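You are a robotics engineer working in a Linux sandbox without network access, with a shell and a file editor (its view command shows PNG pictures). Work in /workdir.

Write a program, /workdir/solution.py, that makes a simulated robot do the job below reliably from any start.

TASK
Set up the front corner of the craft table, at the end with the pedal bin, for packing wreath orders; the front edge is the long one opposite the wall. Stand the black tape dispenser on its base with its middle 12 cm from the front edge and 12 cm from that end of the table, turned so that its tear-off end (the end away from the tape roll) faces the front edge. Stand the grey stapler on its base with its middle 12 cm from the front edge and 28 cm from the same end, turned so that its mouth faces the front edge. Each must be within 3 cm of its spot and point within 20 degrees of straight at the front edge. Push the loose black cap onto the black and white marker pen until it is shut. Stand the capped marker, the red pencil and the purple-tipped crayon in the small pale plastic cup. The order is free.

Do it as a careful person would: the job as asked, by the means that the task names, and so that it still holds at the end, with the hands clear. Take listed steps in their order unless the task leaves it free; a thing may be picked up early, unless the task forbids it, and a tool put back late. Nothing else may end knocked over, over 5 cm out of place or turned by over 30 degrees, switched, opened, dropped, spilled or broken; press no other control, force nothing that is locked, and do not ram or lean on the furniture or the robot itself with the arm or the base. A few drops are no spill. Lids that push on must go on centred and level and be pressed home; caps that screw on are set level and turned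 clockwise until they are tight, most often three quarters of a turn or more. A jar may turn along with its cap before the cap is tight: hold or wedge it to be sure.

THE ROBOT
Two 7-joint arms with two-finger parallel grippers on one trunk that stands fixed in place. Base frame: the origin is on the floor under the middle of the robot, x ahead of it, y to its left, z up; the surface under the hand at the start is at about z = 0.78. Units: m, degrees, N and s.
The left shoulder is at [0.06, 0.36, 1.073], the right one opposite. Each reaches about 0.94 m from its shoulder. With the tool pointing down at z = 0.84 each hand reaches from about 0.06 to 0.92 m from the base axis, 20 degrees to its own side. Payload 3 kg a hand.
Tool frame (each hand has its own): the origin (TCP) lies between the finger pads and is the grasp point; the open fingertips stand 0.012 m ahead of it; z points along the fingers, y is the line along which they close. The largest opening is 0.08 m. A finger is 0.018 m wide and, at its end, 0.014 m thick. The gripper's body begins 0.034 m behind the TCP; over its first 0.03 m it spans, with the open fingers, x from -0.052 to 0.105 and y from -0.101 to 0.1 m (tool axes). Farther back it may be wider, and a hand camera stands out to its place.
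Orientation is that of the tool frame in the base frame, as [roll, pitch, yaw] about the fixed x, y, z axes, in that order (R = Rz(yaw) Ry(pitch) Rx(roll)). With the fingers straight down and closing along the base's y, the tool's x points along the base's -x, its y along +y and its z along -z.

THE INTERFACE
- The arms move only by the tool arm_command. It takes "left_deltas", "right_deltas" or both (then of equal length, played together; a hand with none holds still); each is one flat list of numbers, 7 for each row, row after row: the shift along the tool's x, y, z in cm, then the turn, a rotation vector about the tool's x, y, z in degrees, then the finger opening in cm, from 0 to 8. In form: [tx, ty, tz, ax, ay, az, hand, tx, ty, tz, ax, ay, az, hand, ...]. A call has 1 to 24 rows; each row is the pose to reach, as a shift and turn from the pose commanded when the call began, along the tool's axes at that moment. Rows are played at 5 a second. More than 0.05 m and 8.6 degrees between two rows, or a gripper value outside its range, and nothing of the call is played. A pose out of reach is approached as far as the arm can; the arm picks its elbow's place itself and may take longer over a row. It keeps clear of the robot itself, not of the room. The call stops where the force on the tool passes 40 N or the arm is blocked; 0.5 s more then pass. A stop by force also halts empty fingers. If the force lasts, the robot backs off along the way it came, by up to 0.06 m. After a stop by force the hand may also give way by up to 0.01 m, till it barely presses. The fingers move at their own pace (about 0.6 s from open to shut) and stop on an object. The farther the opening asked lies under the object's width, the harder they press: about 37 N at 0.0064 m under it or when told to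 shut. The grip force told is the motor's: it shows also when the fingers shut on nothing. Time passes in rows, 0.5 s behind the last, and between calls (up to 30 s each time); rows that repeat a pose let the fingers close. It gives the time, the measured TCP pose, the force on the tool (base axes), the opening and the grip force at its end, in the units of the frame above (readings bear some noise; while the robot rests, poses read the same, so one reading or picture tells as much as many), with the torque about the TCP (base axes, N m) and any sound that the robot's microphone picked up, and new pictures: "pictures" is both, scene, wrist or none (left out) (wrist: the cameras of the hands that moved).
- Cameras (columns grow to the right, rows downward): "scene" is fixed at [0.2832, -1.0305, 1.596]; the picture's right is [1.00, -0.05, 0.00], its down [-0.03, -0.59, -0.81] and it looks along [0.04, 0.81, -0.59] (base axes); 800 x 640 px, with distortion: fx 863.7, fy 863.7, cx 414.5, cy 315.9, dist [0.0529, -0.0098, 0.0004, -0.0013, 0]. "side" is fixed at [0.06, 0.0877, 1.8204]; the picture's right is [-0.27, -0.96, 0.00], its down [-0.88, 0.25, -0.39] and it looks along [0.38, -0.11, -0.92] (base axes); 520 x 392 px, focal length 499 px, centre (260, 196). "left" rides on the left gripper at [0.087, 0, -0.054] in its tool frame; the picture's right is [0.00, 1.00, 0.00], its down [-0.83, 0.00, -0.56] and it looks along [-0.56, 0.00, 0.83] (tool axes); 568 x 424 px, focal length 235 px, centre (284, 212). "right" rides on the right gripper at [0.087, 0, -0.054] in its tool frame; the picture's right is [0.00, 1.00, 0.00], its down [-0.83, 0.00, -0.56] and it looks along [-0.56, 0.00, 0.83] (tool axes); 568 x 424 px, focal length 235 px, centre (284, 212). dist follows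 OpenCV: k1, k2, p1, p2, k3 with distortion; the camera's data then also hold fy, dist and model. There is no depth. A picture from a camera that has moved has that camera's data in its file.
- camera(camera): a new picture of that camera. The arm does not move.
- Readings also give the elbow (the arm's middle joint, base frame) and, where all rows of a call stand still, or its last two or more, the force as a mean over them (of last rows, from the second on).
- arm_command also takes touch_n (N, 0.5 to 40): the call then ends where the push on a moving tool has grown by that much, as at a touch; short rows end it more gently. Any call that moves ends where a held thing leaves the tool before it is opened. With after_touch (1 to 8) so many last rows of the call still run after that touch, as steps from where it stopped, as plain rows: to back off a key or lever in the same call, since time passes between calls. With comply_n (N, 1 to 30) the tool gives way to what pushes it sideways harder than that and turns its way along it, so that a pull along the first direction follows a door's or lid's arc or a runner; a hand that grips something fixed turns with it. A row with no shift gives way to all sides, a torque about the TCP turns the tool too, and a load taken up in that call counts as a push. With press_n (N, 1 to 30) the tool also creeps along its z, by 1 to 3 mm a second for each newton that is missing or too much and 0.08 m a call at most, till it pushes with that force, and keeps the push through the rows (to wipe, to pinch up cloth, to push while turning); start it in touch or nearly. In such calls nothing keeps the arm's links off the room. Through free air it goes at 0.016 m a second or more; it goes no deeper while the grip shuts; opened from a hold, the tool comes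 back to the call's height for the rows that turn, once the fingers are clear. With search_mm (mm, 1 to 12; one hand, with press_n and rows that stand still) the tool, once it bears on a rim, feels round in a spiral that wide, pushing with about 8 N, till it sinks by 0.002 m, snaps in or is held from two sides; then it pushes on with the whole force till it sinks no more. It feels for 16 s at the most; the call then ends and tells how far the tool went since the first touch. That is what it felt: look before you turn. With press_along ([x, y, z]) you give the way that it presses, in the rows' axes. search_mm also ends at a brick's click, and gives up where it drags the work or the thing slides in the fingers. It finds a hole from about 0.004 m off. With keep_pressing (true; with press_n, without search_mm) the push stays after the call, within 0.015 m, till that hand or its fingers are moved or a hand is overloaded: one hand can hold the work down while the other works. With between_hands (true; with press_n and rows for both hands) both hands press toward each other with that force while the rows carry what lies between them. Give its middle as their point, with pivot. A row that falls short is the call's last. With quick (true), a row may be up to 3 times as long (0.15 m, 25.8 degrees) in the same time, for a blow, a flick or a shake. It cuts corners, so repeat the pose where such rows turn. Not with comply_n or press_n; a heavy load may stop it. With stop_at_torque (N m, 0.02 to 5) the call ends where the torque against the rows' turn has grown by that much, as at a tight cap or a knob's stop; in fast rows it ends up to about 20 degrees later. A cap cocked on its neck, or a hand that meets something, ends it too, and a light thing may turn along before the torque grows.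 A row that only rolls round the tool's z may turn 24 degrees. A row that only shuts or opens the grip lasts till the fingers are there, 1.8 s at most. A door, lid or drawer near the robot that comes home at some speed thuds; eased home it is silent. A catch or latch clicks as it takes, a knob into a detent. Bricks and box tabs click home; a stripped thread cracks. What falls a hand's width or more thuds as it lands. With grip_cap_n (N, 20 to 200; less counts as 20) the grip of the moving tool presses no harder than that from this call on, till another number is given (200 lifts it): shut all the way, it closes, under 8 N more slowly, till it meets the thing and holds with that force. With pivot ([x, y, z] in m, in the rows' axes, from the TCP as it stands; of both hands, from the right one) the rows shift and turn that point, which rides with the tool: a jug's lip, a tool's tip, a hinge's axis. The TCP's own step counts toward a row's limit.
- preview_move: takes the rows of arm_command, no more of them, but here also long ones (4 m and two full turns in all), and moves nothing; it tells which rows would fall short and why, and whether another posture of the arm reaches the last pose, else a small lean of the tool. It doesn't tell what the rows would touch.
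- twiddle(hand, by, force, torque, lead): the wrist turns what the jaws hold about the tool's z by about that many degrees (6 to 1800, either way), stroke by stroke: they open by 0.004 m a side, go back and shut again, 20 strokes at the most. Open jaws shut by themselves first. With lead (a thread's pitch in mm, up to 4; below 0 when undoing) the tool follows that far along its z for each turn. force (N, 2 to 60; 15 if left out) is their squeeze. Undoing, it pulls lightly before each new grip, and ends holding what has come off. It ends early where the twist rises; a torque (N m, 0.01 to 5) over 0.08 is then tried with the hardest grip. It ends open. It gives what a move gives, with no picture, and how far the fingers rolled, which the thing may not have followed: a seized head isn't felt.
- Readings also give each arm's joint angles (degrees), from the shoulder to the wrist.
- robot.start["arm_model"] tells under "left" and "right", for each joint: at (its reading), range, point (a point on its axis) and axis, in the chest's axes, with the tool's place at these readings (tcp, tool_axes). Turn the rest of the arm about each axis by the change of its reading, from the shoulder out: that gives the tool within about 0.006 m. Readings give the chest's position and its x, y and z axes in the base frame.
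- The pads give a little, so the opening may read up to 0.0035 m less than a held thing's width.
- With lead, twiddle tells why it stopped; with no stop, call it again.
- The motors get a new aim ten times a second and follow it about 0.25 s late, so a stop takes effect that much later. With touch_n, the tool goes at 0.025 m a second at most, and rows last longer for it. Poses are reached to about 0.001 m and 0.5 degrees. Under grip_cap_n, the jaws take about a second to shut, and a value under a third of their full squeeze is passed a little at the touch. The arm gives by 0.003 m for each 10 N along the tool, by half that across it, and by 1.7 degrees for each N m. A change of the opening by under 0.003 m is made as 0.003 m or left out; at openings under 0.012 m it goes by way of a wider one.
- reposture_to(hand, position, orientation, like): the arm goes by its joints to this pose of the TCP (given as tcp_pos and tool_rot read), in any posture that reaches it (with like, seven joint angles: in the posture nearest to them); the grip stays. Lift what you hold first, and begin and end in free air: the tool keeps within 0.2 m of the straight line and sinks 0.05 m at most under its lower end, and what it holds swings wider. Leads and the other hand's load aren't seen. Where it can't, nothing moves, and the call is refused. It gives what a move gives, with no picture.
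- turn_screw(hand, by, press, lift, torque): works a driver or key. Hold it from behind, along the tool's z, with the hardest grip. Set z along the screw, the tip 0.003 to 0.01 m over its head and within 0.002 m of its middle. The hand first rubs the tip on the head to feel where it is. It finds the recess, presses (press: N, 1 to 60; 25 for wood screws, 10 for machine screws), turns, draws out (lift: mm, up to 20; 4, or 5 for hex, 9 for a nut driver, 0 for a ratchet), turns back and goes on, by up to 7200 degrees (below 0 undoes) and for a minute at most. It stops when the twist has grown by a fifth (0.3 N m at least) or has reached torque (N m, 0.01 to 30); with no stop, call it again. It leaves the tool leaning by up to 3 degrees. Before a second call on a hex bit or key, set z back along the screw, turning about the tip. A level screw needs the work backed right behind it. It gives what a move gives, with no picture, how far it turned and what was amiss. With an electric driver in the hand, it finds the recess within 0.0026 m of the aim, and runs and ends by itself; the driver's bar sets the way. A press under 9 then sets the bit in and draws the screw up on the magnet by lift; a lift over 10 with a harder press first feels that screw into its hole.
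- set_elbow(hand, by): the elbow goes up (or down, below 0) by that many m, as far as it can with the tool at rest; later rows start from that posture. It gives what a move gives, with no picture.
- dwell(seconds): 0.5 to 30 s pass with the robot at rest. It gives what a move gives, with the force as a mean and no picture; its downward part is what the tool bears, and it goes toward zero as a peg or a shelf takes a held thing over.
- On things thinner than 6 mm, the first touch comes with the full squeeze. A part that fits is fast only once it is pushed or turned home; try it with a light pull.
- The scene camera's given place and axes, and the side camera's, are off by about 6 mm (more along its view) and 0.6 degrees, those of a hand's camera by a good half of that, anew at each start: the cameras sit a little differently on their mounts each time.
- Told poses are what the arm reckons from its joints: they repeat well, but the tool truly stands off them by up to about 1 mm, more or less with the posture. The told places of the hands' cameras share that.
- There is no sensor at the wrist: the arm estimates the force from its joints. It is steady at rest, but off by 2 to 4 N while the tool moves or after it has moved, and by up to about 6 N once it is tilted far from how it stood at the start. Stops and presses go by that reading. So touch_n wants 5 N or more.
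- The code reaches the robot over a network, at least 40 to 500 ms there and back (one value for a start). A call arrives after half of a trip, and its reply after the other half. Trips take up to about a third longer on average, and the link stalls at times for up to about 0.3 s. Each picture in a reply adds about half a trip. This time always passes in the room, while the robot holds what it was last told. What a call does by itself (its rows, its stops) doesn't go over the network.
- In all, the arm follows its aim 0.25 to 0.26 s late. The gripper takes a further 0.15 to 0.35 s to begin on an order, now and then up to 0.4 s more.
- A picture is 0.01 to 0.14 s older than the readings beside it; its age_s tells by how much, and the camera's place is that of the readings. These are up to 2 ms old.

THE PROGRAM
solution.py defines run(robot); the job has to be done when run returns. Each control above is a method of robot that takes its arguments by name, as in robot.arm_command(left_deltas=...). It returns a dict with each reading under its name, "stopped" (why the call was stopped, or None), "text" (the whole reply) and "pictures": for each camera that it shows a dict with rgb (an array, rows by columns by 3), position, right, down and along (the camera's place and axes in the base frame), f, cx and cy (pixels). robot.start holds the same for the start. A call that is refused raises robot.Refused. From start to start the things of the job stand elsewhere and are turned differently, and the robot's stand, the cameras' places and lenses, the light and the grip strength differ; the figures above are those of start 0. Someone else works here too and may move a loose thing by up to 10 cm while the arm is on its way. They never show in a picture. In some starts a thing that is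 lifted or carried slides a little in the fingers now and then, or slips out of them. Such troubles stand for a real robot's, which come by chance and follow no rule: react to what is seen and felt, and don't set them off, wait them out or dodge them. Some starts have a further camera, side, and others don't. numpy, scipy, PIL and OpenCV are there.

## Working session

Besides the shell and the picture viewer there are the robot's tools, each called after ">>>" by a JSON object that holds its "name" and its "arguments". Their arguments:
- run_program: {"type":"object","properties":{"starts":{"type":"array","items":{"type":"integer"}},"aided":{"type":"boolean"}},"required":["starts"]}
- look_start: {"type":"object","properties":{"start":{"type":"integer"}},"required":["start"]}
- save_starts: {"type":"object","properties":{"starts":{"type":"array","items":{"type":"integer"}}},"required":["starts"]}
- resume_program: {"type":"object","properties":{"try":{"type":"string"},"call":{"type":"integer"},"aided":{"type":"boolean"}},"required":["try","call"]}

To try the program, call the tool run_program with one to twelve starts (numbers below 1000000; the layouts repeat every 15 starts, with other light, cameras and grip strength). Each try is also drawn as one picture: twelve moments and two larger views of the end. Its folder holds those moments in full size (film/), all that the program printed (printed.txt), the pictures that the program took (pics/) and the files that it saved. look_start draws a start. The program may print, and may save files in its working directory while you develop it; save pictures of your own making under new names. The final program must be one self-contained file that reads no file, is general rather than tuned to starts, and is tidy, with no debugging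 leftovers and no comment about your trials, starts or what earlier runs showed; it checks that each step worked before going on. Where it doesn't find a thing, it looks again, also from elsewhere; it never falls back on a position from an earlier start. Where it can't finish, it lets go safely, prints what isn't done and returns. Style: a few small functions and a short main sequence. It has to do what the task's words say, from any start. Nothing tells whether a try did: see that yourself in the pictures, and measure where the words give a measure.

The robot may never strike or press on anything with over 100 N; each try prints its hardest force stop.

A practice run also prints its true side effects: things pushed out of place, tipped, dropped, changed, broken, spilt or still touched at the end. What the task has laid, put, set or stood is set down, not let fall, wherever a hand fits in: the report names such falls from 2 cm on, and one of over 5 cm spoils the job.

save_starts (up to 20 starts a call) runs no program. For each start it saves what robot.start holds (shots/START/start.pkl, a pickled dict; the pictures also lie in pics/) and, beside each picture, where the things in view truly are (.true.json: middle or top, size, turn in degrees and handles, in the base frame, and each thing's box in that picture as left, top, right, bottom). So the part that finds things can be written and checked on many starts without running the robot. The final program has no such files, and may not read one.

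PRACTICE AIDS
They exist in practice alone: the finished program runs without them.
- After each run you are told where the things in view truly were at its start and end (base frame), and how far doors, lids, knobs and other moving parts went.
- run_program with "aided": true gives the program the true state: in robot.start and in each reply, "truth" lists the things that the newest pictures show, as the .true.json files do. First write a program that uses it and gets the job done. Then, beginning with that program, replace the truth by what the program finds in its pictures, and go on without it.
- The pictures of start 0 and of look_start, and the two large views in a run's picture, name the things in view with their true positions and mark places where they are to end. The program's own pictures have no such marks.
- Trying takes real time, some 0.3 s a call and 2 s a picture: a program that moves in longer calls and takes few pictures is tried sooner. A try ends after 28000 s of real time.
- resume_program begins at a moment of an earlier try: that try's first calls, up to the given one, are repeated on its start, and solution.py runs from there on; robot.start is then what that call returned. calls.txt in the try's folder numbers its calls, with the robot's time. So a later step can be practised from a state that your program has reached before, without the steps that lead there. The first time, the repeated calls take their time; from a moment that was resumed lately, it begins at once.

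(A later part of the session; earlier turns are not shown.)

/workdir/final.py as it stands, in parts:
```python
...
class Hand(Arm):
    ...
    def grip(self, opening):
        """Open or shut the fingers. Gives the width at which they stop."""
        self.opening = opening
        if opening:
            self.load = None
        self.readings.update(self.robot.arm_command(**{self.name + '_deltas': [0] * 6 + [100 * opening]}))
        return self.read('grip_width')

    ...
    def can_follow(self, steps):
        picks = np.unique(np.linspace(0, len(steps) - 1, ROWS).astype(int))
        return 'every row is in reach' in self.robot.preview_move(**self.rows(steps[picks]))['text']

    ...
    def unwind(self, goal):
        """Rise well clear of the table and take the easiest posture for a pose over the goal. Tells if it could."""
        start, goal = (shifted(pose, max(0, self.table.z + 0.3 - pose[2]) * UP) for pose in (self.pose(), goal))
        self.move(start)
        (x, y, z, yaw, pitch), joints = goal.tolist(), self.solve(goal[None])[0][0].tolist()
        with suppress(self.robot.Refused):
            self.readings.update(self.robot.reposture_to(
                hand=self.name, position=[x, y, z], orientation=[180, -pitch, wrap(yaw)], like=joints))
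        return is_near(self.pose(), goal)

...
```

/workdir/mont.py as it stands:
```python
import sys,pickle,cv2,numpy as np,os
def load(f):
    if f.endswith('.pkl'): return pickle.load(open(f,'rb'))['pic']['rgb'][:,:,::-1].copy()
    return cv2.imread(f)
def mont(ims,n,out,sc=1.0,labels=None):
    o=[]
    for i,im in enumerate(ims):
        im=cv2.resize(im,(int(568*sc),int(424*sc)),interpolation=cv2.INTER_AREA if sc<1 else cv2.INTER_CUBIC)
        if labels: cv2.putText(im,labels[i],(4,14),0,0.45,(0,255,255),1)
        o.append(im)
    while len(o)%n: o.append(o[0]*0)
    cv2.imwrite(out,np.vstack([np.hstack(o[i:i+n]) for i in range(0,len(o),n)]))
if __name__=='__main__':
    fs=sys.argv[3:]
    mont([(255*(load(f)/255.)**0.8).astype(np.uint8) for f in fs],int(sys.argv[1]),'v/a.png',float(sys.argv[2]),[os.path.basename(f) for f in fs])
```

```bash
cd /workdir; ls runs/041_start100 runs/041_start100/film; ls runs/041_start100/pics | tail -8
```

```text
runs/041_start100:
calls.txt
film
film.png
pics
printed.txt
solution.py

runs/041_start100/film:
00_0s.png
01_25s.png
02_73s.png
03_115s.png
04_145s.png
05_186s.png
06_222s.png
07_280s.png
08_350s.png
09_438s.png
10_517s.png
11_625s.png
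302_right.json
302_right.png
305_right.json
305_right.png
308_right.json
308_right.png
314_right.json
314_right.png
```

View /workdir/runs/041_start109/film.png

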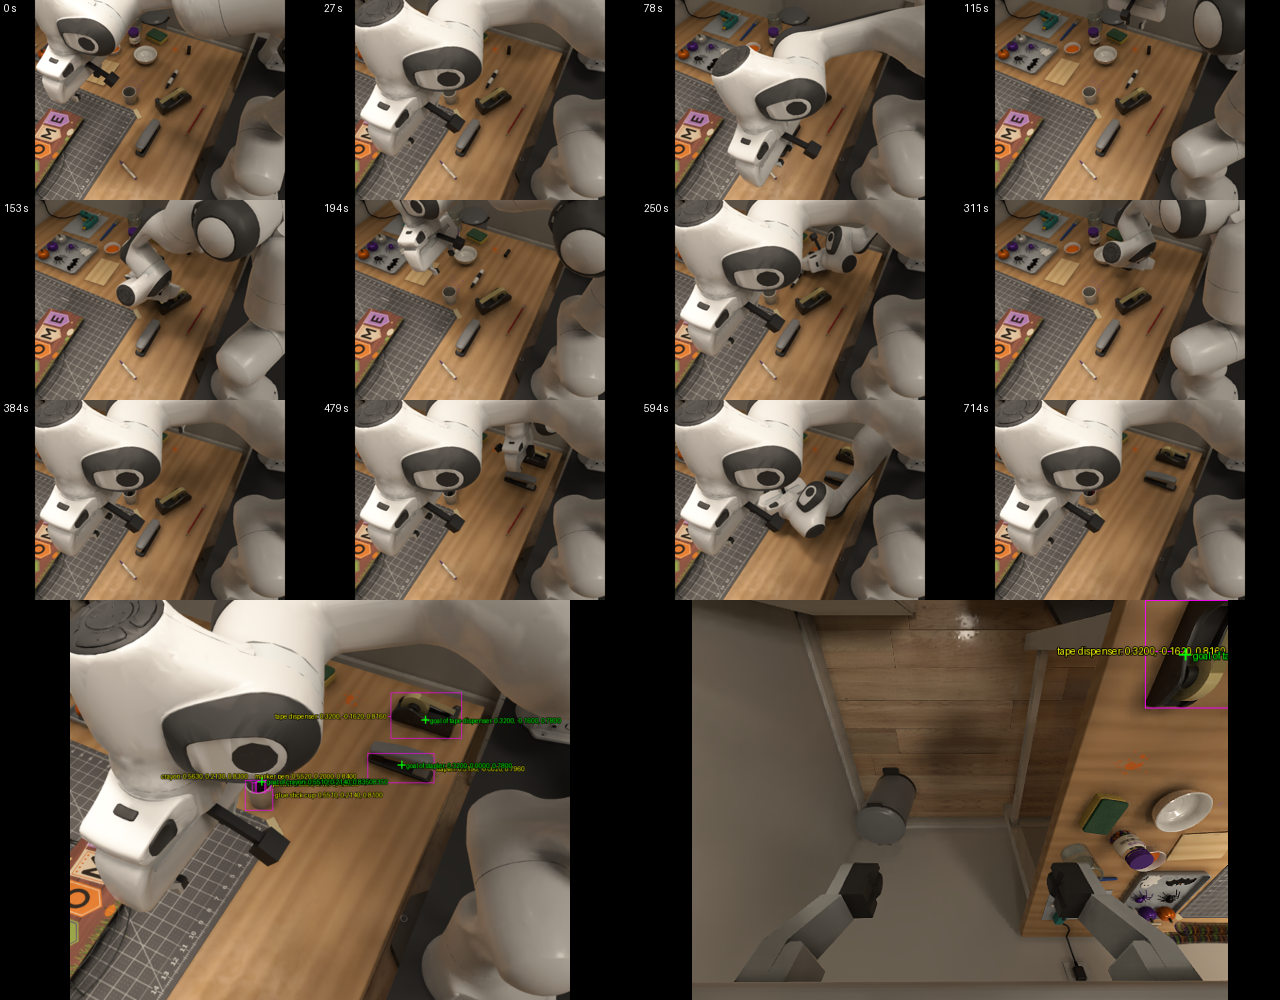

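```bash
cd /workdir; cat > endcup.py <<'E'
import sys,glob,json,cv2,numpy as np
from mont import mont
ims,labs=[],[]
for d in sys.argv[1:]:
    fs=sorted(glob.glob(d+'/pics/*.png'),key=lambda f:int(f.split('/')[-1].split('_')[0]))
    seen=[]
    for f in fs[::-1]:
        if not seen or f.split('/')[-1] not in seen:
            im=cv2.imread(f)
            if any(np.array_equal(im,x) for x in seen): continue
            seen.append(im)
        if len(seen)==2: break
    for im in seen[::-1]:
        c=cv2.resize((255*(im[120:330,194:374]/255.)**0.7).astype(np.uint8),None,fx=1.25,fy=1.25,interpolation=cv2.INTER_CUBIC); ims.append(c); labs.append(d.split('_')[-1])
mont(ims,6,'v/a.png',1.0,labs)
E
python3 endcup.py runs/041_start1*
```

```text
Traceback (most recent call last):
  File "/workdir/endcup.py", line 8, in <module>
    if not seen or f.split('/')[-1] not in seen:
                   ^^^^^^^^^^^^^^^^^^^^^^^^^^^^
ValueError: The truth value of an array with more than one element is ambiguous. Use a.any() or a.all()
```

View /workdir/v/a.png

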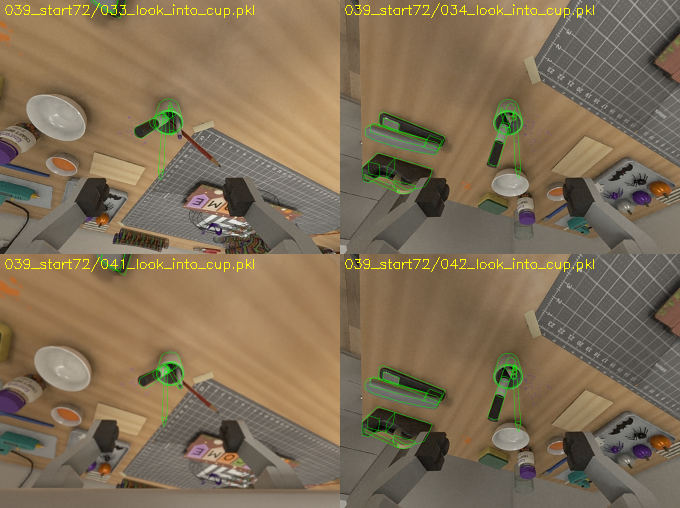

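```bash
cd /workdir; cat > endcup.py <<'E'
import sys,glob,cv2,numpy as np
from mont import mont
ims,labs=[],[]
for d in sys.argv[1:]:
    fs=sorted(glob.glob(d+'/pics/*.png'),key=lambda f:int(f.split('/')[-1].split('_')[0]))
    for f in fs[-2:]:
        im=cv2.imread(f)
        c=cv2.resize((255*(im[120:330,194:374]/255.)**0.7).astype(np.uint8),None,fx=1.25,fy=1.25,interpolation=cv2.INTER_CUBIC); ims.append(c); labs.append(d.split('_')[-1])
mont(ims,6,'v/a.png',1.0,labs)
E
python3 endcup.py runs/041_start1*
```

```text
(no output)
```

View /workdir/v/a.png

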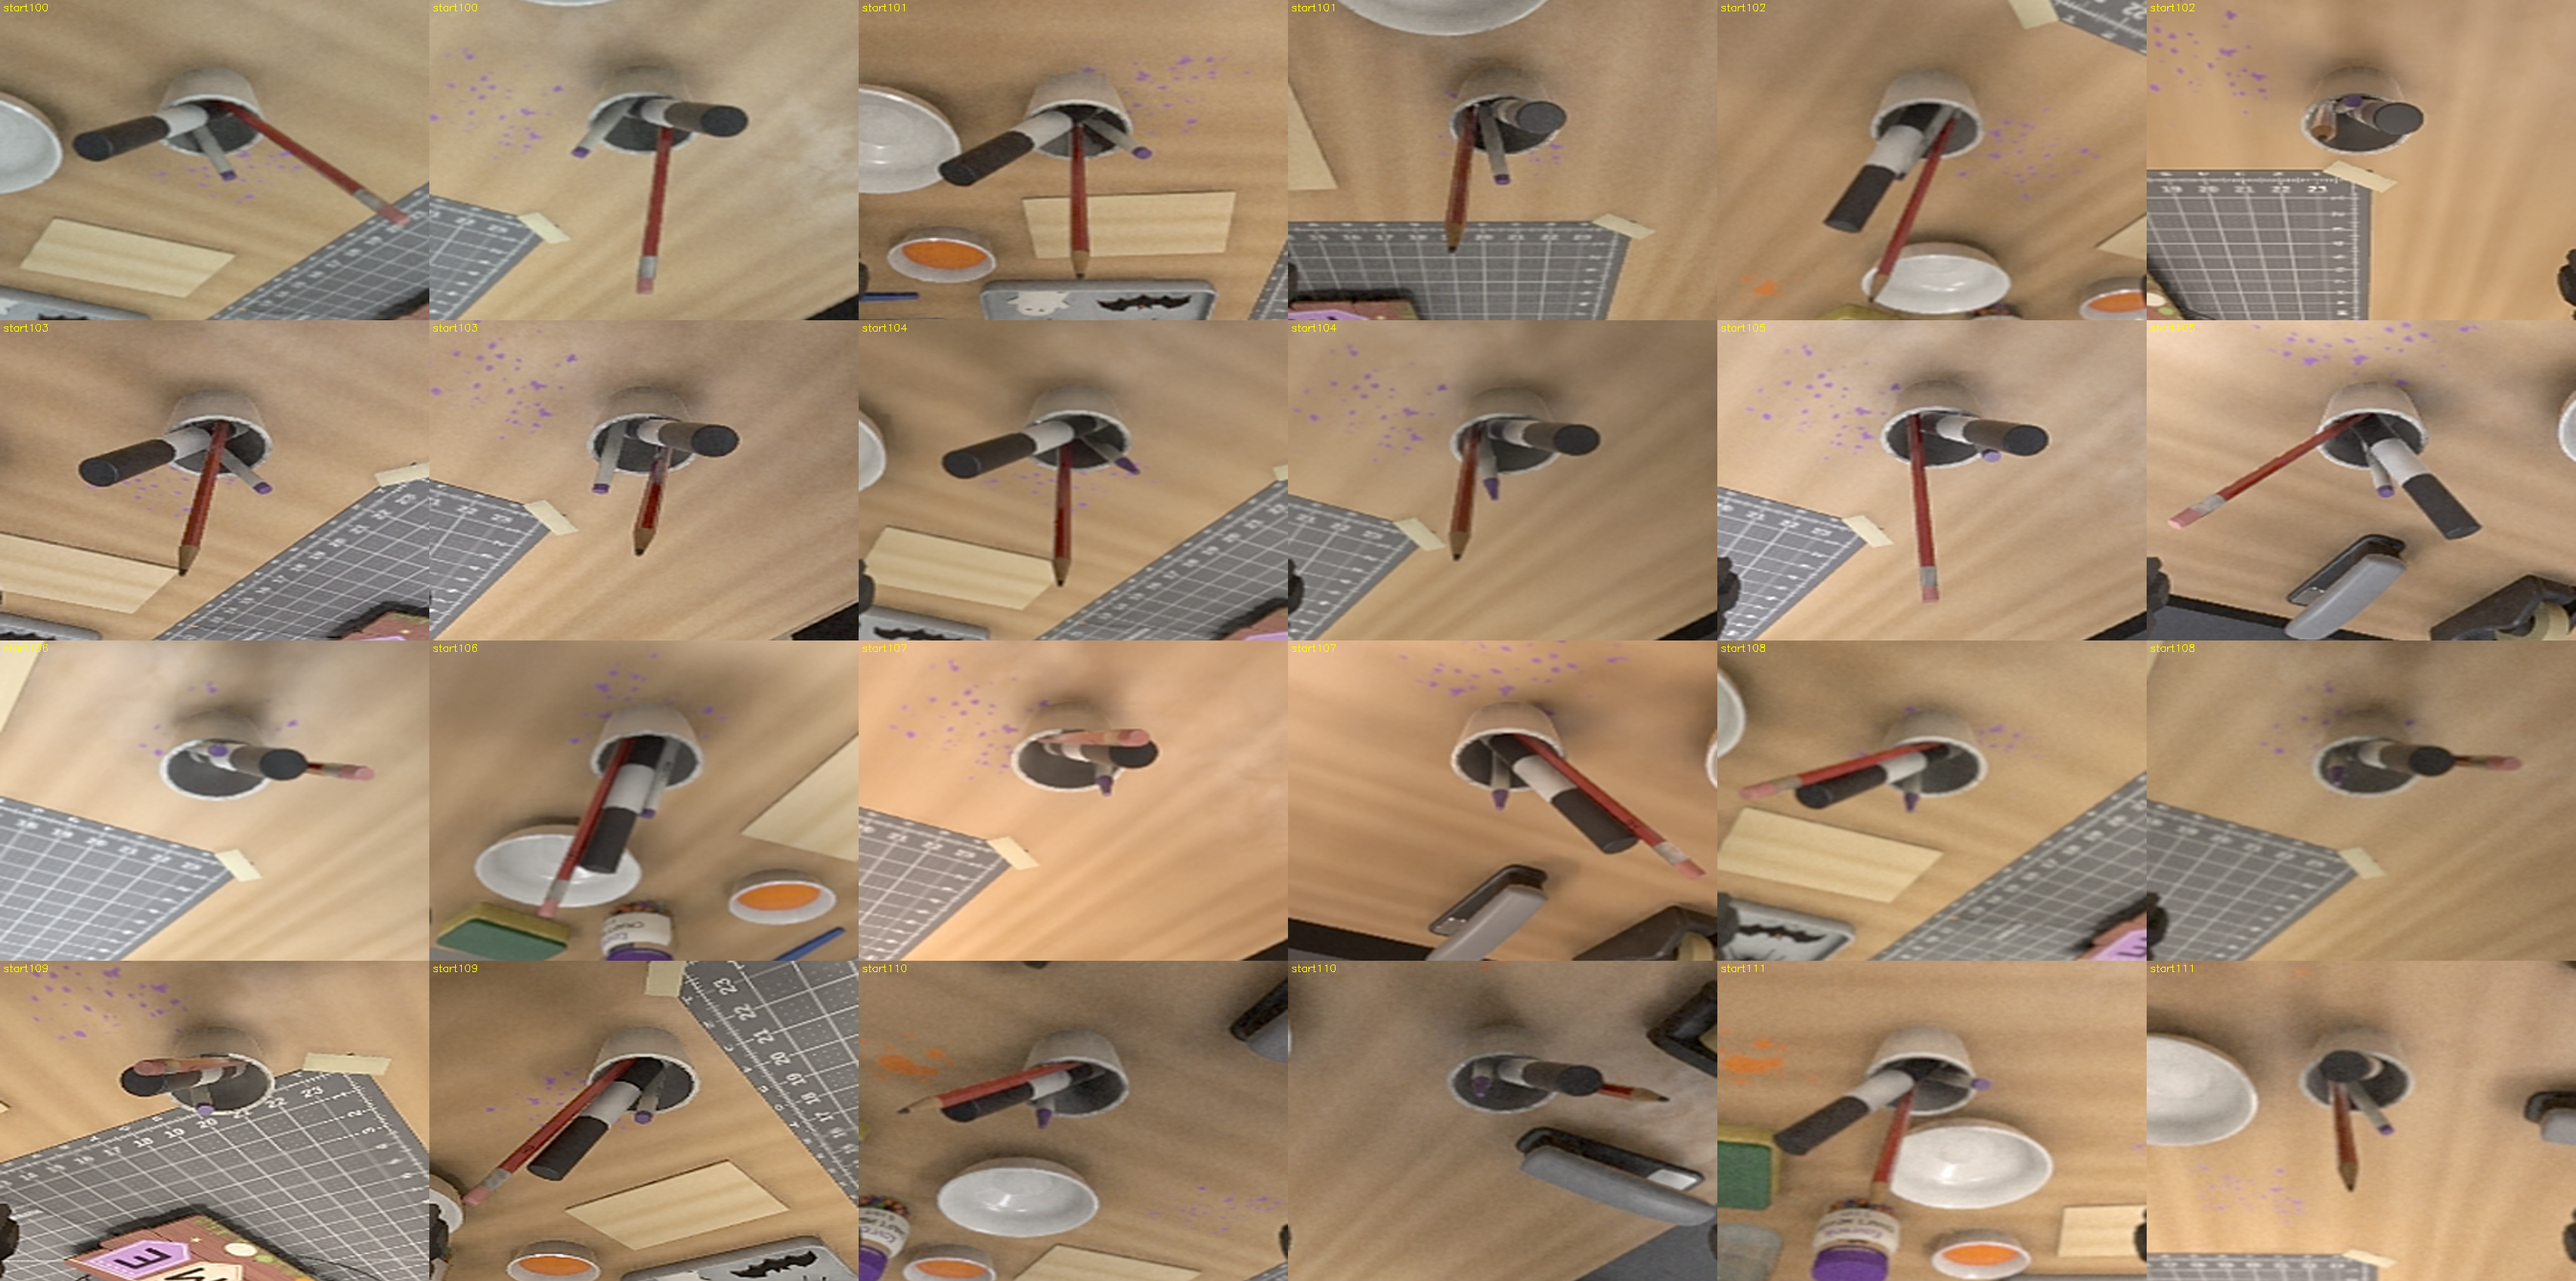

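```bash
cd /workdir; sed -i "s/mont(ims,6,'v\/a.png',1.0,labs)/mont(ims,6,'v\/a.png',0.42,labs)/" endcup.py; cmp solution.py runs/041_start100/solution.py && echo same
```

```text
same
```

>>> {"name": "run_program", "arguments": {"starts": [112,113,114,115,116,117,118,119,120,121,122,123]}}

```text
start 112: the program ran to its end; ended at 501 s after 239 calls; force stops 0; side effects: none; picture: runs/042_start112/film.png
truly, at the start (base frame, m): marker pen middle [0.541, -0.01, 0.789], turned 0.0 degrees; glue stick cup middle [0.714, 0.135, 0.81], turned -107.0 degrees; pencil middle [0.384, 0.138, 0.784], turned 97.0 degrees; crayon middle [0.402, 0.281, 0.784], turned -20.0 degrees; tape dispenser middle [0.519, 0.145, 0.816], turned -120.0 degrees; craft table right corner top [0.43, -0.11, 0.78], turned -90.0 degrees; stapler middle [0.371, 0.441, 0.796], turned -90.0 degrees; bead jar lid middle [0.815, -0.155, 0.859], turned -90.0 degrees; stapler arm middle [0.371, 0.44, 0.821], turned to -0.0 degrees (shut 0.0, open 9.0); small bowl middle [0.71, -0.08, 0.801], turned -90.0 degrees; bead jar middle [0.815, -0.155, 0.821], turned -90.0 degrees; marker pen cap middle [0.54, -0.21, 0.802], turned -90.0 degrees; sponge middle [0.73, -0.24, 0.796]; brush water jar middle [0.87, -0.26, 0.822], turned -90.0 degrees; paint dish middle [0.885, -0.06, 0.793], turned -90.0 degrees; welcome sign middle [0.813, 0.572, 0.801], turned -84.0 degrees
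truly, at the end (base frame, m): marker pen middle [0.711, 0.12, 0.84], turned 161.0 degrees; glue stick cup middle [0.715, 0.134, 0.81], turned -107.0 degrees; pencil middle [0.732, 0.134, 0.87], turned 137.0 degrees; crayon middle [0.699, 0.126, 0.829], turned 79.0 degrees; tape dispenser middle [0.421, -0.21, 0.816], turned 1.0 degrees; craft table right corner top [0.43, -0.11, 0.78], turned -90.0 degrees; stapler middle [0.424, -0.05, 0.796], turned 1.0 degrees
truly, parts that move: stapler arm turns from 0 (shut) to 9 (open) degrees: -0 at the start, -0 to -0 on the way, -0 at the end
Done: the capped marker is in its place.
Done: the dispenser is in its place.
Done: the stapler is in its place.
Done: the crayon is in its place.
Done: the pencil is in its place.

start 113: the program ran to its end; ended at 552 s after 232 calls; force stops 0; side effects: none; picture: runs/042_start113/film.png
truly, at the start (base frame, m): marker pen middle [0.491, 0.04, 0.789], turned 0.0 degrees; glue stick cup middle [0.555, 0.159, 0.81], turned -15.0 degrees; pencil middle [0.262, 0.139, 0.784], turned 88.0 degrees; crayon middle [0.408, 0.375, 0.784], turned 132.0 degrees; tape dispenser middle [0.43, 0.15, 0.816], turned -120.0 degrees; craft table right corner top [0.38, -0.06, 0.78], turned -90.0 degrees; stapler middle [0.5, 0.491, 0.796], turned -90.0 degrees; bead jar lid middle [0.765, -0.105, 0.859], turned -90.0 degrees; stapler arm middle [0.5, 0.49, 0.821], turned to -0.0 degrees (shut 0.0, open 9.0); bead jar middle [0.765, -0.105, 0.821], turned -90.0 degrees; small bowl middle [0.66, -0.03, 0.801], turned -90.0 degrees; sponge middle [0.68, -0.19, 0.796]; marker pen cap middle [0.49, -0.16, 0.802], turned -90.0 degrees; brush water jar middle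 [0.82, -0.21, 0.822], turned -90.0 degrees; paint dish middle [0.835, -0.01, 0.793], turned -90.0 degrees; plywood plaque middle [0.8, 0.13, 0.783], turned -86.0 degrees
truly, at the end (base frame, m): marker pen middle [0.544, 0.144, 0.841], turned -145.0 degrees; glue stick cup middle [0.549, 0.158, 0.81], turned -8.0 degrees; pencil middle [0.526, 0.179, 0.857], turned -27.0 degrees; crayon middle [0.559, 0.147, 0.83], turned -112.0 degrees; tape dispenser middle [0.369, -0.159, 0.816], turned 0.0 degrees; craft table right corner top [0.38, -0.06, 0.78], turned -90.0 degrees; stapler middle [0.375, 0.001, 0.796], turned 0.0 degrees
truly, parts that move: stapler arm turns from 0 (shut) to 9 (open) degrees: -0 at the start, -0 to -0 on the way, -0 at the end
Done: the capped marker is in its place.
Done: the dispenser is in its place.
Done: the stapler is in its place.
Done: the crayon is in its place.
Done: the pencil is in its place.

start 114: the program ran to its end; ended at 620 s after 281 calls; force stops 0; side effects: none; picture: runs/042_start114/film.png
truly, at the start (base frame, m): marker pen middle [0.541, -0.16, 0.789], turned 0.0 degrees; glue stick cup middle [0.747, -0.042, 0.81], turned 21.0 degrees; pencil middle [0.327, -0.015, 0.784], turned -84.0 degrees; crayon middle [0.468, 0.269, 0.784], turned -57.0 degrees; tape dispenser middle [0.492, 0.017, 0.816], turned -120.0 degrees; craft table right corner top [0.43, -0.26, 0.78], turned -90.0 degrees; stapler middle [0.313, 0.257, 0.796], turned -90.0 degrees; marker pen cap middle [0.54, -0.36, 0.802], turned -90.0 degrees; small bowl middle [0.71, -0.23, 0.801], turned -90.0 degrees; bead jar lid middle [0.815, -0.305, 0.859], turned -90.0 degrees; stapler arm middle [0.313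, 0.256, 0.821], turned to -0.0 degrees (shut 0.0, open 9.0); sponge middle [0.73, -0.39, 0.796]; bead jar middle [0.815, -0.305, 0.821], turned -90.0 degrees
truly, at the end (base frame, m): marker pen middle [0.746, -0.057, 0.84], turned -174.0 degrees; glue stick cup middle [0.747, -0.043, 0.81], turned 21.0 degrees; pencil middle [0.736, -0.014, 0.86], turned -94.0 degrees; crayon middle [0.755, -0.03, 0.825], turned -59.0 degrees; tape dispenser middle [0.421, -0.358, 0.816], turned 0.0 degrees; craft table right corner top [0.43, -0.26, 0.78], turned -90.0 degrees; stapler middle [0.419, -0.198, 0.796], turned -1.0 degrees
truly, parts that move: stapler arm turns from 0 (shut) to 9 (open) degrees: -0 at the start, -0 to -0 on the way, -0 at the end
Setback: the fingers missed the pencil
Done: the capped marker is in its place.
Done: the dispenser is in its place.
Done: the stapler is in its place.
Done: the crayon is in its place.
Done: the pencil is in its place.

start 115: the program ran to its end; ended at 622 s after 284 calls; force stops 0; side effects: none; picture: runs/042_start115/film.png
truly, at the start (base frame, m): marker pen middle [0.541, -0.16, 0.789], turned 0.0 degrees; glue stick cup middle [0.614, -0.125, 0.81], turned 6.0 degrees; pencil middle [0.35, -0.07, 0.784], turned -90.0 degrees; crayon middle [0.498, 0.365, 0.784], turned -7.0 degrees; tape dispenser middle [0.48, -0.05, 0.816], turned -120.0 degrees; craft table right corner top [0.43, -0.26, 0.78], turned -90.0 degrees; stapler middle [0.332, 0.241, 0.796], turned -90.0 degrees; marker pen cap middle [0.54, -0.36, 0.802], turned -90.0 degrees; stapler arm middle [0.332, 0.24, 0.821], turned to -0.0 degrees (shut 0.0, open 9.0); sponge middle [0.73, -0.39, 0.796]; small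 bowl middle [0.71, -0.23, 0.801], turned -90.0 degrees; bead jar lid middle [0.815, -0.305, 0.859], turned -90.0 degrees
truly, at the end (base frame, m): marker pen middle [0.613, -0.141, 0.84], turned -167.0 degrees; glue stick cup middle [0.614, -0.126, 0.81], turned 6.0 degrees; pencil middle [0.593, -0.106, 0.861], turned -72.0 degrees; crayon middle [0.624, -0.118, 0.824], turned -82.0 degrees; tape dispenser middle [0.421, -0.36, 0.816], turned 0.0 degrees; craft table right corner top [0.43, -0.26, 0.78], turned -90.0 degrees; stapler middle [0.417, -0.2, 0.796], turned 0.0 degrees
truly, parts that move: stapler arm turns from 0 (shut) to 9 (open) degrees: -0 at the start, -0 to -0 on the way, -0 at the end
Setback: the stapler slipped out of the fingers
Done: the capped marker is in its place.
Done: the dispenser is in its place.
Done: the stapler is in its place.
Done: the crayon is in its place.
Done: the pencil is in its place.

start 116: the program ran to its end; ended at 530 s after 232 calls; force stops 0; side effects: none; picture: runs/042_start116/film.png
truly, at the start (base frame, m): marker pen middle [0.541, -0.16, 0.789], turned 0.0 degrees; glue stick cup middle [0.681, -0.112, 0.81], turned 1.0 degrees; pencil middle [0.366, -0.025, 0.784], turned -100.0 degrees; crayon middle [0.527, 0.296, 0.784], turned -35.0 degrees; tape dispenser middle [0.52, 0.0, 0.816], turned -120.0 degrees; craft table right corner top [0.43, -0.26, 0.78], turned -90.0 degrees; stapler middle [0.4, 0.309, 0.796], turned -90.0 degrees; marker pen cap middle [0.54, -0.36, 0.802], turned -90.0 degrees; small bowl middle [0.71, -0.23, 0.801], turned -90.0 degrees; stapler arm middle [0.4, 0.308, 0.821], turned to -0.0 degrees (shut 0.0, open 9.0); sponge middle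 [0.73, -0.39, 0.796]; bead jar lid middle [0.815, -0.305, 0.859], turned -90.0 degrees
truly, at the end (base frame, m): marker pen middle [0.675, -0.125, 0.841], turned 166.0 degrees; glue stick cup middle [0.681, -0.112, 0.81], turned 1.0 degrees; pencil middle [0.683, -0.142, 0.863], turned 76.0 degrees; crayon middle [0.689, -0.098, 0.825], turned -56.0 degrees; tape dispenser middle [0.425, -0.353, 0.816], turned 0.0 degrees; craft table right corner top [0.43, -0.26, 0.78], turned -90.0 degrees; stapler middle [0.423, -0.194, 0.796], turned 0.0 degrees
truly, parts that move: stapler arm turns from 0 (shut) to 9 (open) degrees: -0 at the start, -0 to -0 on the way, -0 at the end
Done: the capped marker is in its place.
Done: the dispenser is in its place.
Done: the stapler is in its place.
Done: the crayon is in its place.
Done: the pencil is in its place.

start 117: the program ran to its end; ended at 503 s after 241 calls; force stops 0; side effects: none; picture: runs/042_start117/film.png
truly, at the start (base frame, m): marker pen middle [0.691, -0.11, 0.789], turned 0.0 degrees; glue stick cup middle [0.741, 0.017, 0.81], turned 101.0 degrees; pencil middle [0.468, 0.077, 0.784], turned 92.0 degrees; crayon middle [0.637, 0.186, 0.784], turned -40.0 degrees; tape dispenser middle [0.63, 0.0, 0.816], turned -120.0 degrees; craft table right corner top [0.58, -0.21, 0.78], turned -90.0 degrees; stapler middle [0.467, 0.327, 0.796], turned -90.0 degrees; marker pen cap middle [0.69, -0.31, 0.802], turned -90.0 degrees; stapler arm middle [0.467, 0.325, 0.821], turned to -0.0 degrees (shut 0.0, open 9.0)
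truly, at the end (base frame, m): marker pen middle [0.739, 0.001, 0.84], turned -174.0 degrees; glue stick cup middle [0.743, 0.016, 0.81], turned 100.0 degrees; pencil middle [0.749, 0.046, 0.859], turned 97.0 degrees; crayon middle [0.744, 0.032, 0.825], turned -33.0 degrees; tape dispenser middle [0.566, -0.31, 0.816], turned 0.0 degrees; craft table right corner top [0.58, -0.21, 0.78], turned -90.0 degrees; stapler middle [0.569, -0.148, 0.796], turned 0.0 degrees
truly, parts that move: stapler arm turns from 0 (shut) to 9 (open) degrees: -0 at the start, -0 to -0 on the way, -0 at the end
Done: the capped marker is in its place.
Done: the dispenser is in its place.
Done: the stapler is in its place.
Done: the crayon is in its place.
Done: the pencil is in its place.

start 118: the program ran to its end; ended at 839 s after 371 calls; force stops 0; side effects: none; picture: runs/042_start118/film.png
truly, at the start (base frame, m): marker pen middle [0.541, 0.04, 0.789], turned 0.0 degrees; glue stick cup middle [0.598, 0.121, 0.81], turned -67.0 degrees; pencil middle [0.352, 0.206, 0.784], turned -106.0 degrees; crayon middle [0.547, 0.307, 0.784], turned 13.0 degrees; tape dispenser middle [0.48, 0.15, 0.816], turned -120.0 degrees; craft table right corner top [0.43, -0.06, 0.78], turned -90.0 degrees; stapler middle [0.562, 0.5, 0.796], turned -90.0 degrees; marker pen cap middle [0.54, -0.16, 0.802], turned -90.0 degrees; bead jar lid middle [0.815, -0.105, 0.859], turned -90.0 degrees; stapler arm middle [0.562, 0.498, 0.821], turned to -0.0 degrees (shut 0.0, open 9.0); sponge middle [0.73, -0.19, 0.796]; small bowl middle [0.71, -0.03, 0.801], turned -90.0 degrees; bead jar middle [0.815, -0.105, 0.821], turned -90.0 degrees; brush water jar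 middle [0.87, -0.21, 0.822], turned -90.0 degrees
truly, at the end (base frame, m): marker pen middle [0.598, 0.106, 0.84], turned -165.0 degrees; glue stick cup middle [0.598, 0.12, 0.81], turned -68.0 degrees; pencil middle [0.591, 0.111, 0.87], turned -33.0 degrees; crayon middle [0.594, 0.136, 0.826], turned -136.0 degrees; tape dispenser middle [0.423, -0.159, 0.816], turned 0.0 degrees; craft table right corner top [0.43, -0.06, 0.78], turned -90.0 degrees; stapler middle [0.419, 0.001, 0.796], turned 0.0 degrees
truly, parts that move: stapler arm turns from 0 (shut) to 9 (open) degrees: -0 at the start, -0 to 0.5 on the way, -0 at the end
Setback: the stapler slipped out of the fingers
Setback: the stapler slipped out of the fingers
Setback: the fingers missed the pencil
Done: the capped marker is in its place.
Done: the dispenser is in its place.
Done: the stapler is in its place.
Done: the crayon is in its place.
Done: the pencil is in its place.

start 119: the program ran to its end; ended at 558 s after 251 calls; force stops 0; side effects: none; picture: runs/042_start119/film.png
truly, at the start (base frame, m): marker pen middle [0.491, 0.04, 0.789], turned 0.0 degrees; glue stick cup middle [0.565, 0.098, 0.81], turned 170.0 degrees; pencil middle [0.263, 0.138, 0.784], turned -94.0 degrees; crayon middle [0.362, 0.53, 0.784], turned 136.0 degrees; tape dispenser middle [0.451, 0.221, 0.816], turned -120.0 degrees; craft table right corner top [0.38, -0.06, 0.78], turned -90.0 degrees; stapler middle [0.266, 0.341, 0.796], turned -90.0 degrees; marker pen cap middle [0.49, -0.16, 0.802], turned -90.0 degrees; bead jar lid middle [0.765, -0.105, 0.859], turned -90.0 degrees; small bowl middle [0.66, -0.03, 0.801], turned -90.0 degrees; sponge middle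 [0.68, -0.19, 0.796]; bead jar middle [0.765, -0.105, 0.821], turned -90.0 degrees; stapler arm middle [0.266, 0.34, 0.821], turned to -0.0 degrees (shut 0.0, open 9.0); brush water jar middle [0.82, -0.21, 0.822], turned -90.0 degrees; paint dish middle [0.835, -0.01, 0.793], turned -90.0 degrees; plywood plaque middle [0.8, 0.13, 0.783], turned -86.0 degrees
truly, at the end (base frame, m): marker pen middle [0.57, 0.081, 0.841], turned -164.0 degrees; glue stick cup middle [0.567, 0.095, 0.81], turned 171.0 degrees; pencil middle [0.559, 0.065, 0.859], turned -85.0 degrees; crayon middle [0.583, 0.09, 0.83], turned -92.0 degrees; tape dispenser middle [0.37, -0.162, 0.816], turned 0.0 degrees; craft table right corner top [0.38, -0.06, 0.78], turned -90.0 degrees; stapler middle [0.368, -0.002, 0.796], turned 0.0 degrees
truly, parts that move: stapler arm turns from 0 (shut) to 9 (open) degrees: -0 at the start, -0 to -0 on the way, -0 at the end
Done: the capped marker is in its place.
Done: the dispenser is in its place.
Done: the stapler is in its place.
Done: the crayon is in its place.
Done: the pencil is in its place.

start 120: the program ran to its end; ended at 561 s after 230 calls; force stops 0; side effects: none; picture: runs/042_start120/film.png
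truly, at the start (base frame, m): marker pen middle [0.491, -0.06, 0.789], turned 0.0 degrees; glue stick cup middle [0.578, 0.0, 0.81], turned 92.0 degrees; pencil middle [0.3, 0.03, 0.784], turned -90.0 degrees; crayon middle [0.438, 0.185, 0.784], turned -142.0 degrees; tape dispenser middle [0.43, 0.05, 0.816], turned -120.0 degrees; craft table right corner top [0.38, -0.16, 0.78], turned -90.0 degrees; stapler middle [0.342, 0.365, 0.796], turned -90.0 degrees; marker pen cap middle [0.49, -0.26, 0.802], turned -90.0 degrees; sponge middle [0.68, -0.29, 0.796]; bead jar lid middle [0.765, -0.205, 0.859], turned -90.0 degrees; small bowl middle [0.66, -0.13, 0.801], turned -90.0 degrees; plywood plaque middle [0.8, 0.03, 0.783], turned -86.0 degrees; bead jar middle [0.765, -0.205, 0.821], turned -90.0 degrees; brush water jar middle [0.82, -0.31, 0.822], turned -90.0 degrees; welcome sign middle [0.763, 0.522, 0.801], turned -84.0 degrees
truly, at the end (base frame, m): marker pen middle [0.578, -0.016, 0.84], turned -176.0 degrees; glue stick cup middle [0.578, -0.001, 0.81], turned 93.0 degrees; pencil middle [0.591, -0.028, 0.861], turned 88.0 degrees; crayon middle [0.564, 0.001, 0.824], turned -70.0 degrees; tape dispenser middle [0.37, -0.261, 0.816], turned 0.0 degrees; craft table right corner top [0.38, -0.16, 0.78], turned -90.0 degrees; stapler middle [0.365, -0.1, 0.796], turned 0.0 degrees
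truly, parts that move: stapler arm turns from 0 (shut) to 9 (open) degrees: -0 at the start, -0 to -0 on the way, -0 at the end
Setback: the pencil slipped out of the fingers
Done: the capped marker is in its place.
Done: the dispenser is in its place.
Done: the stapler is in its place.
Done: the crayon is in its place.
Done: the pencil is in its place.

start 121: the program ran to its end; ended at 538 s after 257 calls; force stops 0; side effects: none; picture: runs/042_start121/film.png
truly, at the start (base frame, m): marker pen middle [0.491, 0.04, 0.789], turned 0.0 degrees; glue stick cup middle [0.638, 0.129, 0.81], turned 17.0 degrees; pencil middle [0.27, 0.147, 0.784], turned -77.0 degrees; crayon middle [0.493, 0.408, 0.784], turned 68.0 degrees; tape dispenser middle [0.43, 0.15, 0.816], turned -120.0 degrees; craft table right corner top [0.38, -0.06, 0.78], turned -90.0 degrees; stapler middle [0.369, 0.475, 0.796], turned -90.0 degrees; stapler arm middle [0.369, 0.474, 0.821], turned to -0.0 degrees (shut 0.0, open 9.0); bead jar lid middle [0.765, -0.105, 0.859], turned -90.0 degrees; marker pen cap middle [0.49, -0.16, 0.802], turned -90.0 degrees; small bowl middle [0.66, -0.03, 0.801], turned -90.0 degrees; sponge middle [0.68, -0.19, 0.796]; bead jar middle [0.765, -0.105, 0.821], turned -90.0 degrees; brush water jar middle [0.82, -0.21, 0.822], turned -90.0 degrees
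truly, at the end (base frame, m): marker pen middle [0.635, 0.113, 0.841], turned 178.0 degrees; glue stick cup middle [0.639, 0.127, 0.81], turned 15.0 degrees; pencil middle [0.656, 0.103, 0.86], turned 100.0 degrees; crayon middle [0.648, 0.115, 0.826], turned 88.0 degrees; tape dispenser middle [0.376, -0.159, 0.816], turned 0.0 degrees; craft table right corner top [0.38, -0.06, 0.78], turned -90.0 degrees; stapler middle [0.374, 0.002, 0.796], turned 0.0 degrees
truly, parts that move: stapler arm turns from 0 (shut) to 9 (open) degrees: -0 at the start, -0 to -0 on the way, -0 at the end
Done: the capped marker is in its place.
Done: the dispenser is in its place.
Done: the stapler is in its place.
Done: the crayon is in its place.
Done: the pencil is in its place.

start 122: the program ran to its end; ended at 1567 s after 851 calls; force stops 0; side effects: none; picture: runs/042_start122/film.png
truly, at the start (base frame, m): marker pen middle [0.541, -0.06, 0.789], turned 0.0 degrees; glue stick cup middle [0.635, 0.009, 0.81], turned -163.0 degrees; pencil middle [0.35, 0.03, 0.784], turned -90.0 degrees; crayon middle [0.386, 0.391, 0.784], turned -78.0 degrees; tape dispenser middle [0.499, 0.117, 0.816], turned -120.0 degrees; craft table right corner top [0.43, -0.16, 0.78], turned -90.0 degrees; stapler middle [0.347, 0.24, 0.796], turned -90.0 degrees; bead jar lid middle [0.815, -0.205, 0.859], turned -90.0 degrees; marker pen cap middle [0.54, -0.26, 0.802], turned -90.0 degrees; sponge middle [0.73, -0.29, 0.796]; bead jar middle [0.815, -0.205, 0.821], turned -90.0 degrees; small bowl middle [0.71, -0.13, 0.801], turned -90.0 degrees; stapler arm middle [0.347, 0.239, 0.821], turned to -0.0 degrees (shut 0.0, open 9.0); brush water jar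 middle [0.87, -0.31, 0.822], turned -90.0 degrees
truly, at the end (base frame, m): marker pen middle [0.387, 0.01, 0.789], turned 0.0 degrees; glue stick cup middle [0.634, 0.009, 0.81], turned -162.0 degrees; pencil middle [0.616, -0.016, 0.855], turned 47.0 degrees; crayon middle [0.642, 0.011, 0.822], turned 161.0 degrees; tape dispenser middle [0.417, -0.267, 0.816], turned 0.0 degrees; craft table right corner top [0.43, -0.16, 0.78], turned -90.0 degrees; stapler middle [0.421, -0.107, 0.796], turned 0.0 degrees
truly, parts that move: stapler arm turns from 0 (shut) to 9 (open) degrees: -0 at the start, -0 to 0.5 on the way, -0 at the end
Setback: the cap slipped out of the fingers
Setback: no hand has room and reach for it
Setback: the dispenser slipped out of the fingers
Setback: the stapler is not where it was
Setback: the stapler is not where it was
Setback: the crayon slipped out of the fingers
Setback: the crayon slipped out of the fingers
Setback: no hand has room and reach for it
Setback: no hand has room and reach for it
Setback: the stapler slipped out of the fingers
Setback: the stapler slipped out of the fingers
Setback: no hand has room and reach for it
Setback: no hand has room and reach for it
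Setback: the stapler is off its spot
Not done: the capped marker is not in its place.
Done: the dispenser is in its place.
Done: the stapler is in its place.
Done: the crayon is in its place.
Done: the pencil is in its place.

start 123: the program ran to its end; ended at 504 s after 233 calls; force stops 1, the hardest at 40 N; side effects: none; picture: runs/042_start123/film.png
truly, at the start (base frame, m): marker pen middle [0.541, -0.01, 0.789], turned 0.0 degrees; glue stick cup middle [0.672, 0.069, 0.81], turned -140.0 degrees; pencil middle [0.349, 0.113, 0.784], turned -110.0 degrees; crayon middle [0.431, 0.39, 0.784], turned 10.0 degrees; tape dispenser middle [0.48, 0.1, 0.816], turned -120.0 degrees; craft table right corner top [0.43, -0.11, 0.78], turned -90.0 degrees; stapler middle [0.521, 0.448, 0.796], turned -90.0 degrees; stapler arm middle [0.521, 0.446, 0.821], turned to -0.0 degrees (shut 0.0, open 9.0); marker pen cap middle [0.54, -0.21, 0.802], turned -90.0 degrees; bead jar lid middle [0.815, -0.155, 0.859], turned -90.0 degrees; sponge middle [0.73, -0.24, 0.796]; small bowl middle [0.71, -0.08, 0.801], turned -90.0 degrees; bead jar middle [0.815, -0.155, 0.821], turned -90.0 degrees; brush water jar middle [0.87, -0.26, 0.822], turned -90.0 degrees; welcome sign middle [0.813, 0.572, 0.801], turned -84.0 degrees; paint dish middle [0.885, -0.06, 0.793], turned -90.0 degrees
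truly, at the end (base frame, m): marker pen middle [0.672, 0.053, 0.84], turned -177.0 degrees; glue stick cup middle [0.672, 0.068, 0.81], turned -140.0 degrees; pencil middle [0.677, 0.097, 0.859], turned -75.0 degrees; crayon middle [0.661, 0.08, 0.827], turned 76.0 degrees; tape dispenser middle [0.42, -0.21, 0.816], turned 0.0 degrees; craft table right corner top [0.43, -0.11, 0.78], turned -90.0 degrees; stapler middle [0.422, -0.05, 0.796], turned 0.0 degrees
truly, parts that move: stapler arm turns from 0 (shut) to 9 (open) degrees: -0 at the start, -0 to -0 on the way, -0 at the end
Done: the capped marker is in its place.
Done: the dispenser is in its place.
Done: the stapler is in its place.
Done: the crayon is in its place.
Done: the pencil is in its place.
```

```bash
cd /workdir; ls runs/042_start122/film; ls runs/042_start122/pics | grep png | tr '\n' ' ' | cut -c1-900
```

```text
00_0s.png
01_60s.png
02_119s.png
03_173s.png
04_246s.png
05_386s.png
06_535s.png
07_831s.png
08_975s.png
09_1139s.png
10_1405s.png
11_1567s.png
000_left.png 000_right.png 000_scene.png 000_side.png 006_left.png 009_left.png 013_left.png 019_right.png 022_right.png 026_right.png 049_left.png 062_right.png 073_right.png 075_left.png 098_left.png 104_left.png 107_left.png 110_left.png 116_right.png 119_right.png 122_right.png 130_left.png 147_left.png 161_left.png 168_left.png 172_left.png 175_left.png 180_right.png 184_right.png 187_right.png 192_right.png 198_right.png 211_left.png 214_left.png 217_left.png 223_right.png 226_right.png 229_right.png 235_right.png 240_right.png 255_right.png 258_right.png 263_right.png 269_right.png 274_left.png 277_left.png 280_left.png 286_right.png 289_right.png 292_right.png 297_right.png 303_right.png 315_right.png 320_right.png 328_left.png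 335_right.png 340_left.png 344_left.png 347_left.png 352_right.png 355_right.png 358_right.png 366_left.png 378_left.png 382_left.png 385_left.png 390_rig
```

View /workdir/runs/042_start122/film.png

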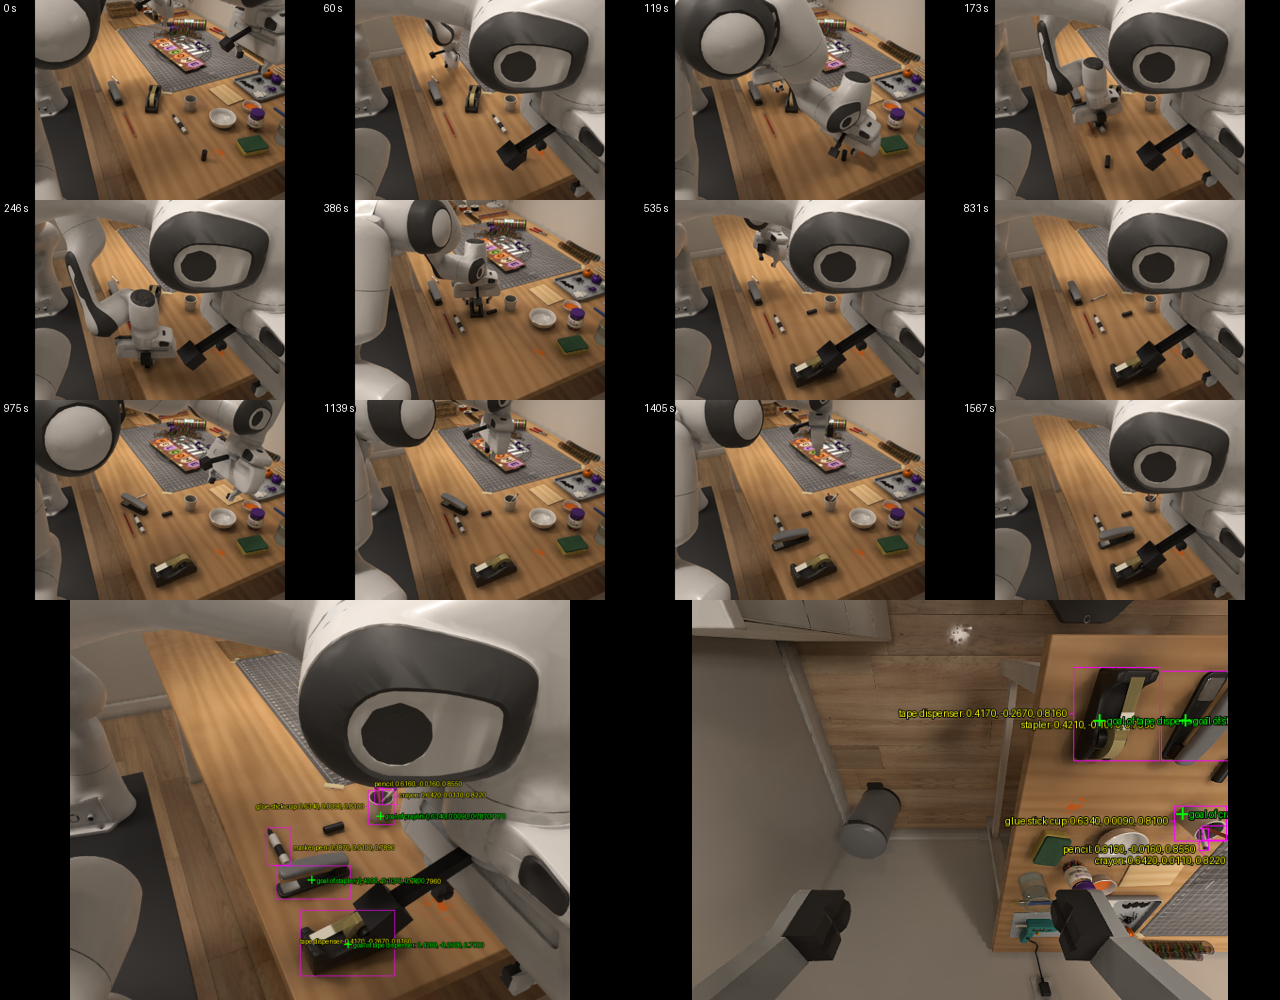

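```bash
cd /workdir; awk '{print $1,$2,$4}' runs/042_start122/calls.txt | sed -n '50,175p' | sed 's/arm_command/a/; s/preview_move/p/; s/camera/CAM/; s/reposture_to/R/' | tr '\n' ';' | cut -c1-2200; echo; python3 - <<'E'
import cv2,numpy as np
from mont import mont
fs='062_right 073_right 098_left 110_left 119_right 130_left 147_left 161_left 172_left'.split()
mont([(255*(cv2.imread(f'runs/042_start122/pics/{f}.png')/255.)**.75).astype(np.uint8) for f in fs],3,'v/a.png',0.75,fs)
E
```

```text
50 118.8 a;51 124.2 a;52 125.9 a;53 127.8 a;54 128.0 p;55 131.4 a;56 133.1 a;57 133.2 CAM;58 135.1 a;59 135.3 CAM;60 137.7 a;61 138.8 a;62 142.1 a;63 143.8 a;64 145.4 a;65 147.1 a;66 152.2 a;67 153.4 a;68 155.4 a;69 158.2 R;70 158.4 p;71 163.8 a;72 165.7 a;73 169.4 a;74 171.9 a;75 173.2 a;76 174.4 a;77 175.8 a;78 176.0 CAM;79 178.2 a;80 180.9 R;81 181.1 p;82 184.5 a;83 184.6 CAM;84 184.8 p;85 187.1 a;86 187.2 CAM;87 187.4 p;88 189.6 a;89 189.8 CAM;90 191.0 a;91 193.4 R;92 193.6 p;93 196.6 a;94 196.7 CAM;95 196.9 p;96 199.2 a;97 199.3 CAM;98 199.5 p;99 201.7 a;100 201.9 CAM;101 207.1 a;102 209.8 R;103 210.8 a;104 214.0 R;105 214.2 p;106 216.6 a;107 216.7 CAM;108 218.9 a;109 223.6 R;110 223.8 p;111 223.9 p;112 224.0 p;113 225.0 a;114 225.9 R;115 226.0 p;116 226.1 p;117 226.2 p;118 228.0 a;119 232.9 R;120 233.1 p;121 235.5 a;122 235.6 CAM;123 237.4 a;124 242.8 a;125 244.4 a;126 246.2 a;127 246.6 p;128 251.2 a;129 256.6 a;130 257.7 a;131 259.2 a;132 260.5 a;133 261.9 a;134 262.0 CAM;135 264.2 a;136 267.6 R;137 269.2 a;138 271.2 R;139 271.4 p;140 272.8 a;141 272.9 CAM;142 273.2 p;143 275.4 a;144 275.5 CAM;145 275.8 p;146 278.0 a;147 278.1 CAM;148 279.4 a;149 282.2 R;150 282.3 p;151 284.9 a;152 285.0 CAM;153 285.3 p;154 287.7 a;155 287.8 CAM;156 288.0 p;157 290.3 a;158 290.4 CAM;159 295.2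 a;160 298.8 R;161 298.9 p;162 301.1 a;163 301.2 CAM;164 303.2 a;165 306.2 R;166 306.3 p;167 308.6 a;168 308.7 CAM;169 310.5 a;170 315.9 a;171 317.8 a;172 319.5 a;173 319.7 p;174 321.5 a;175 323.2 a;
```

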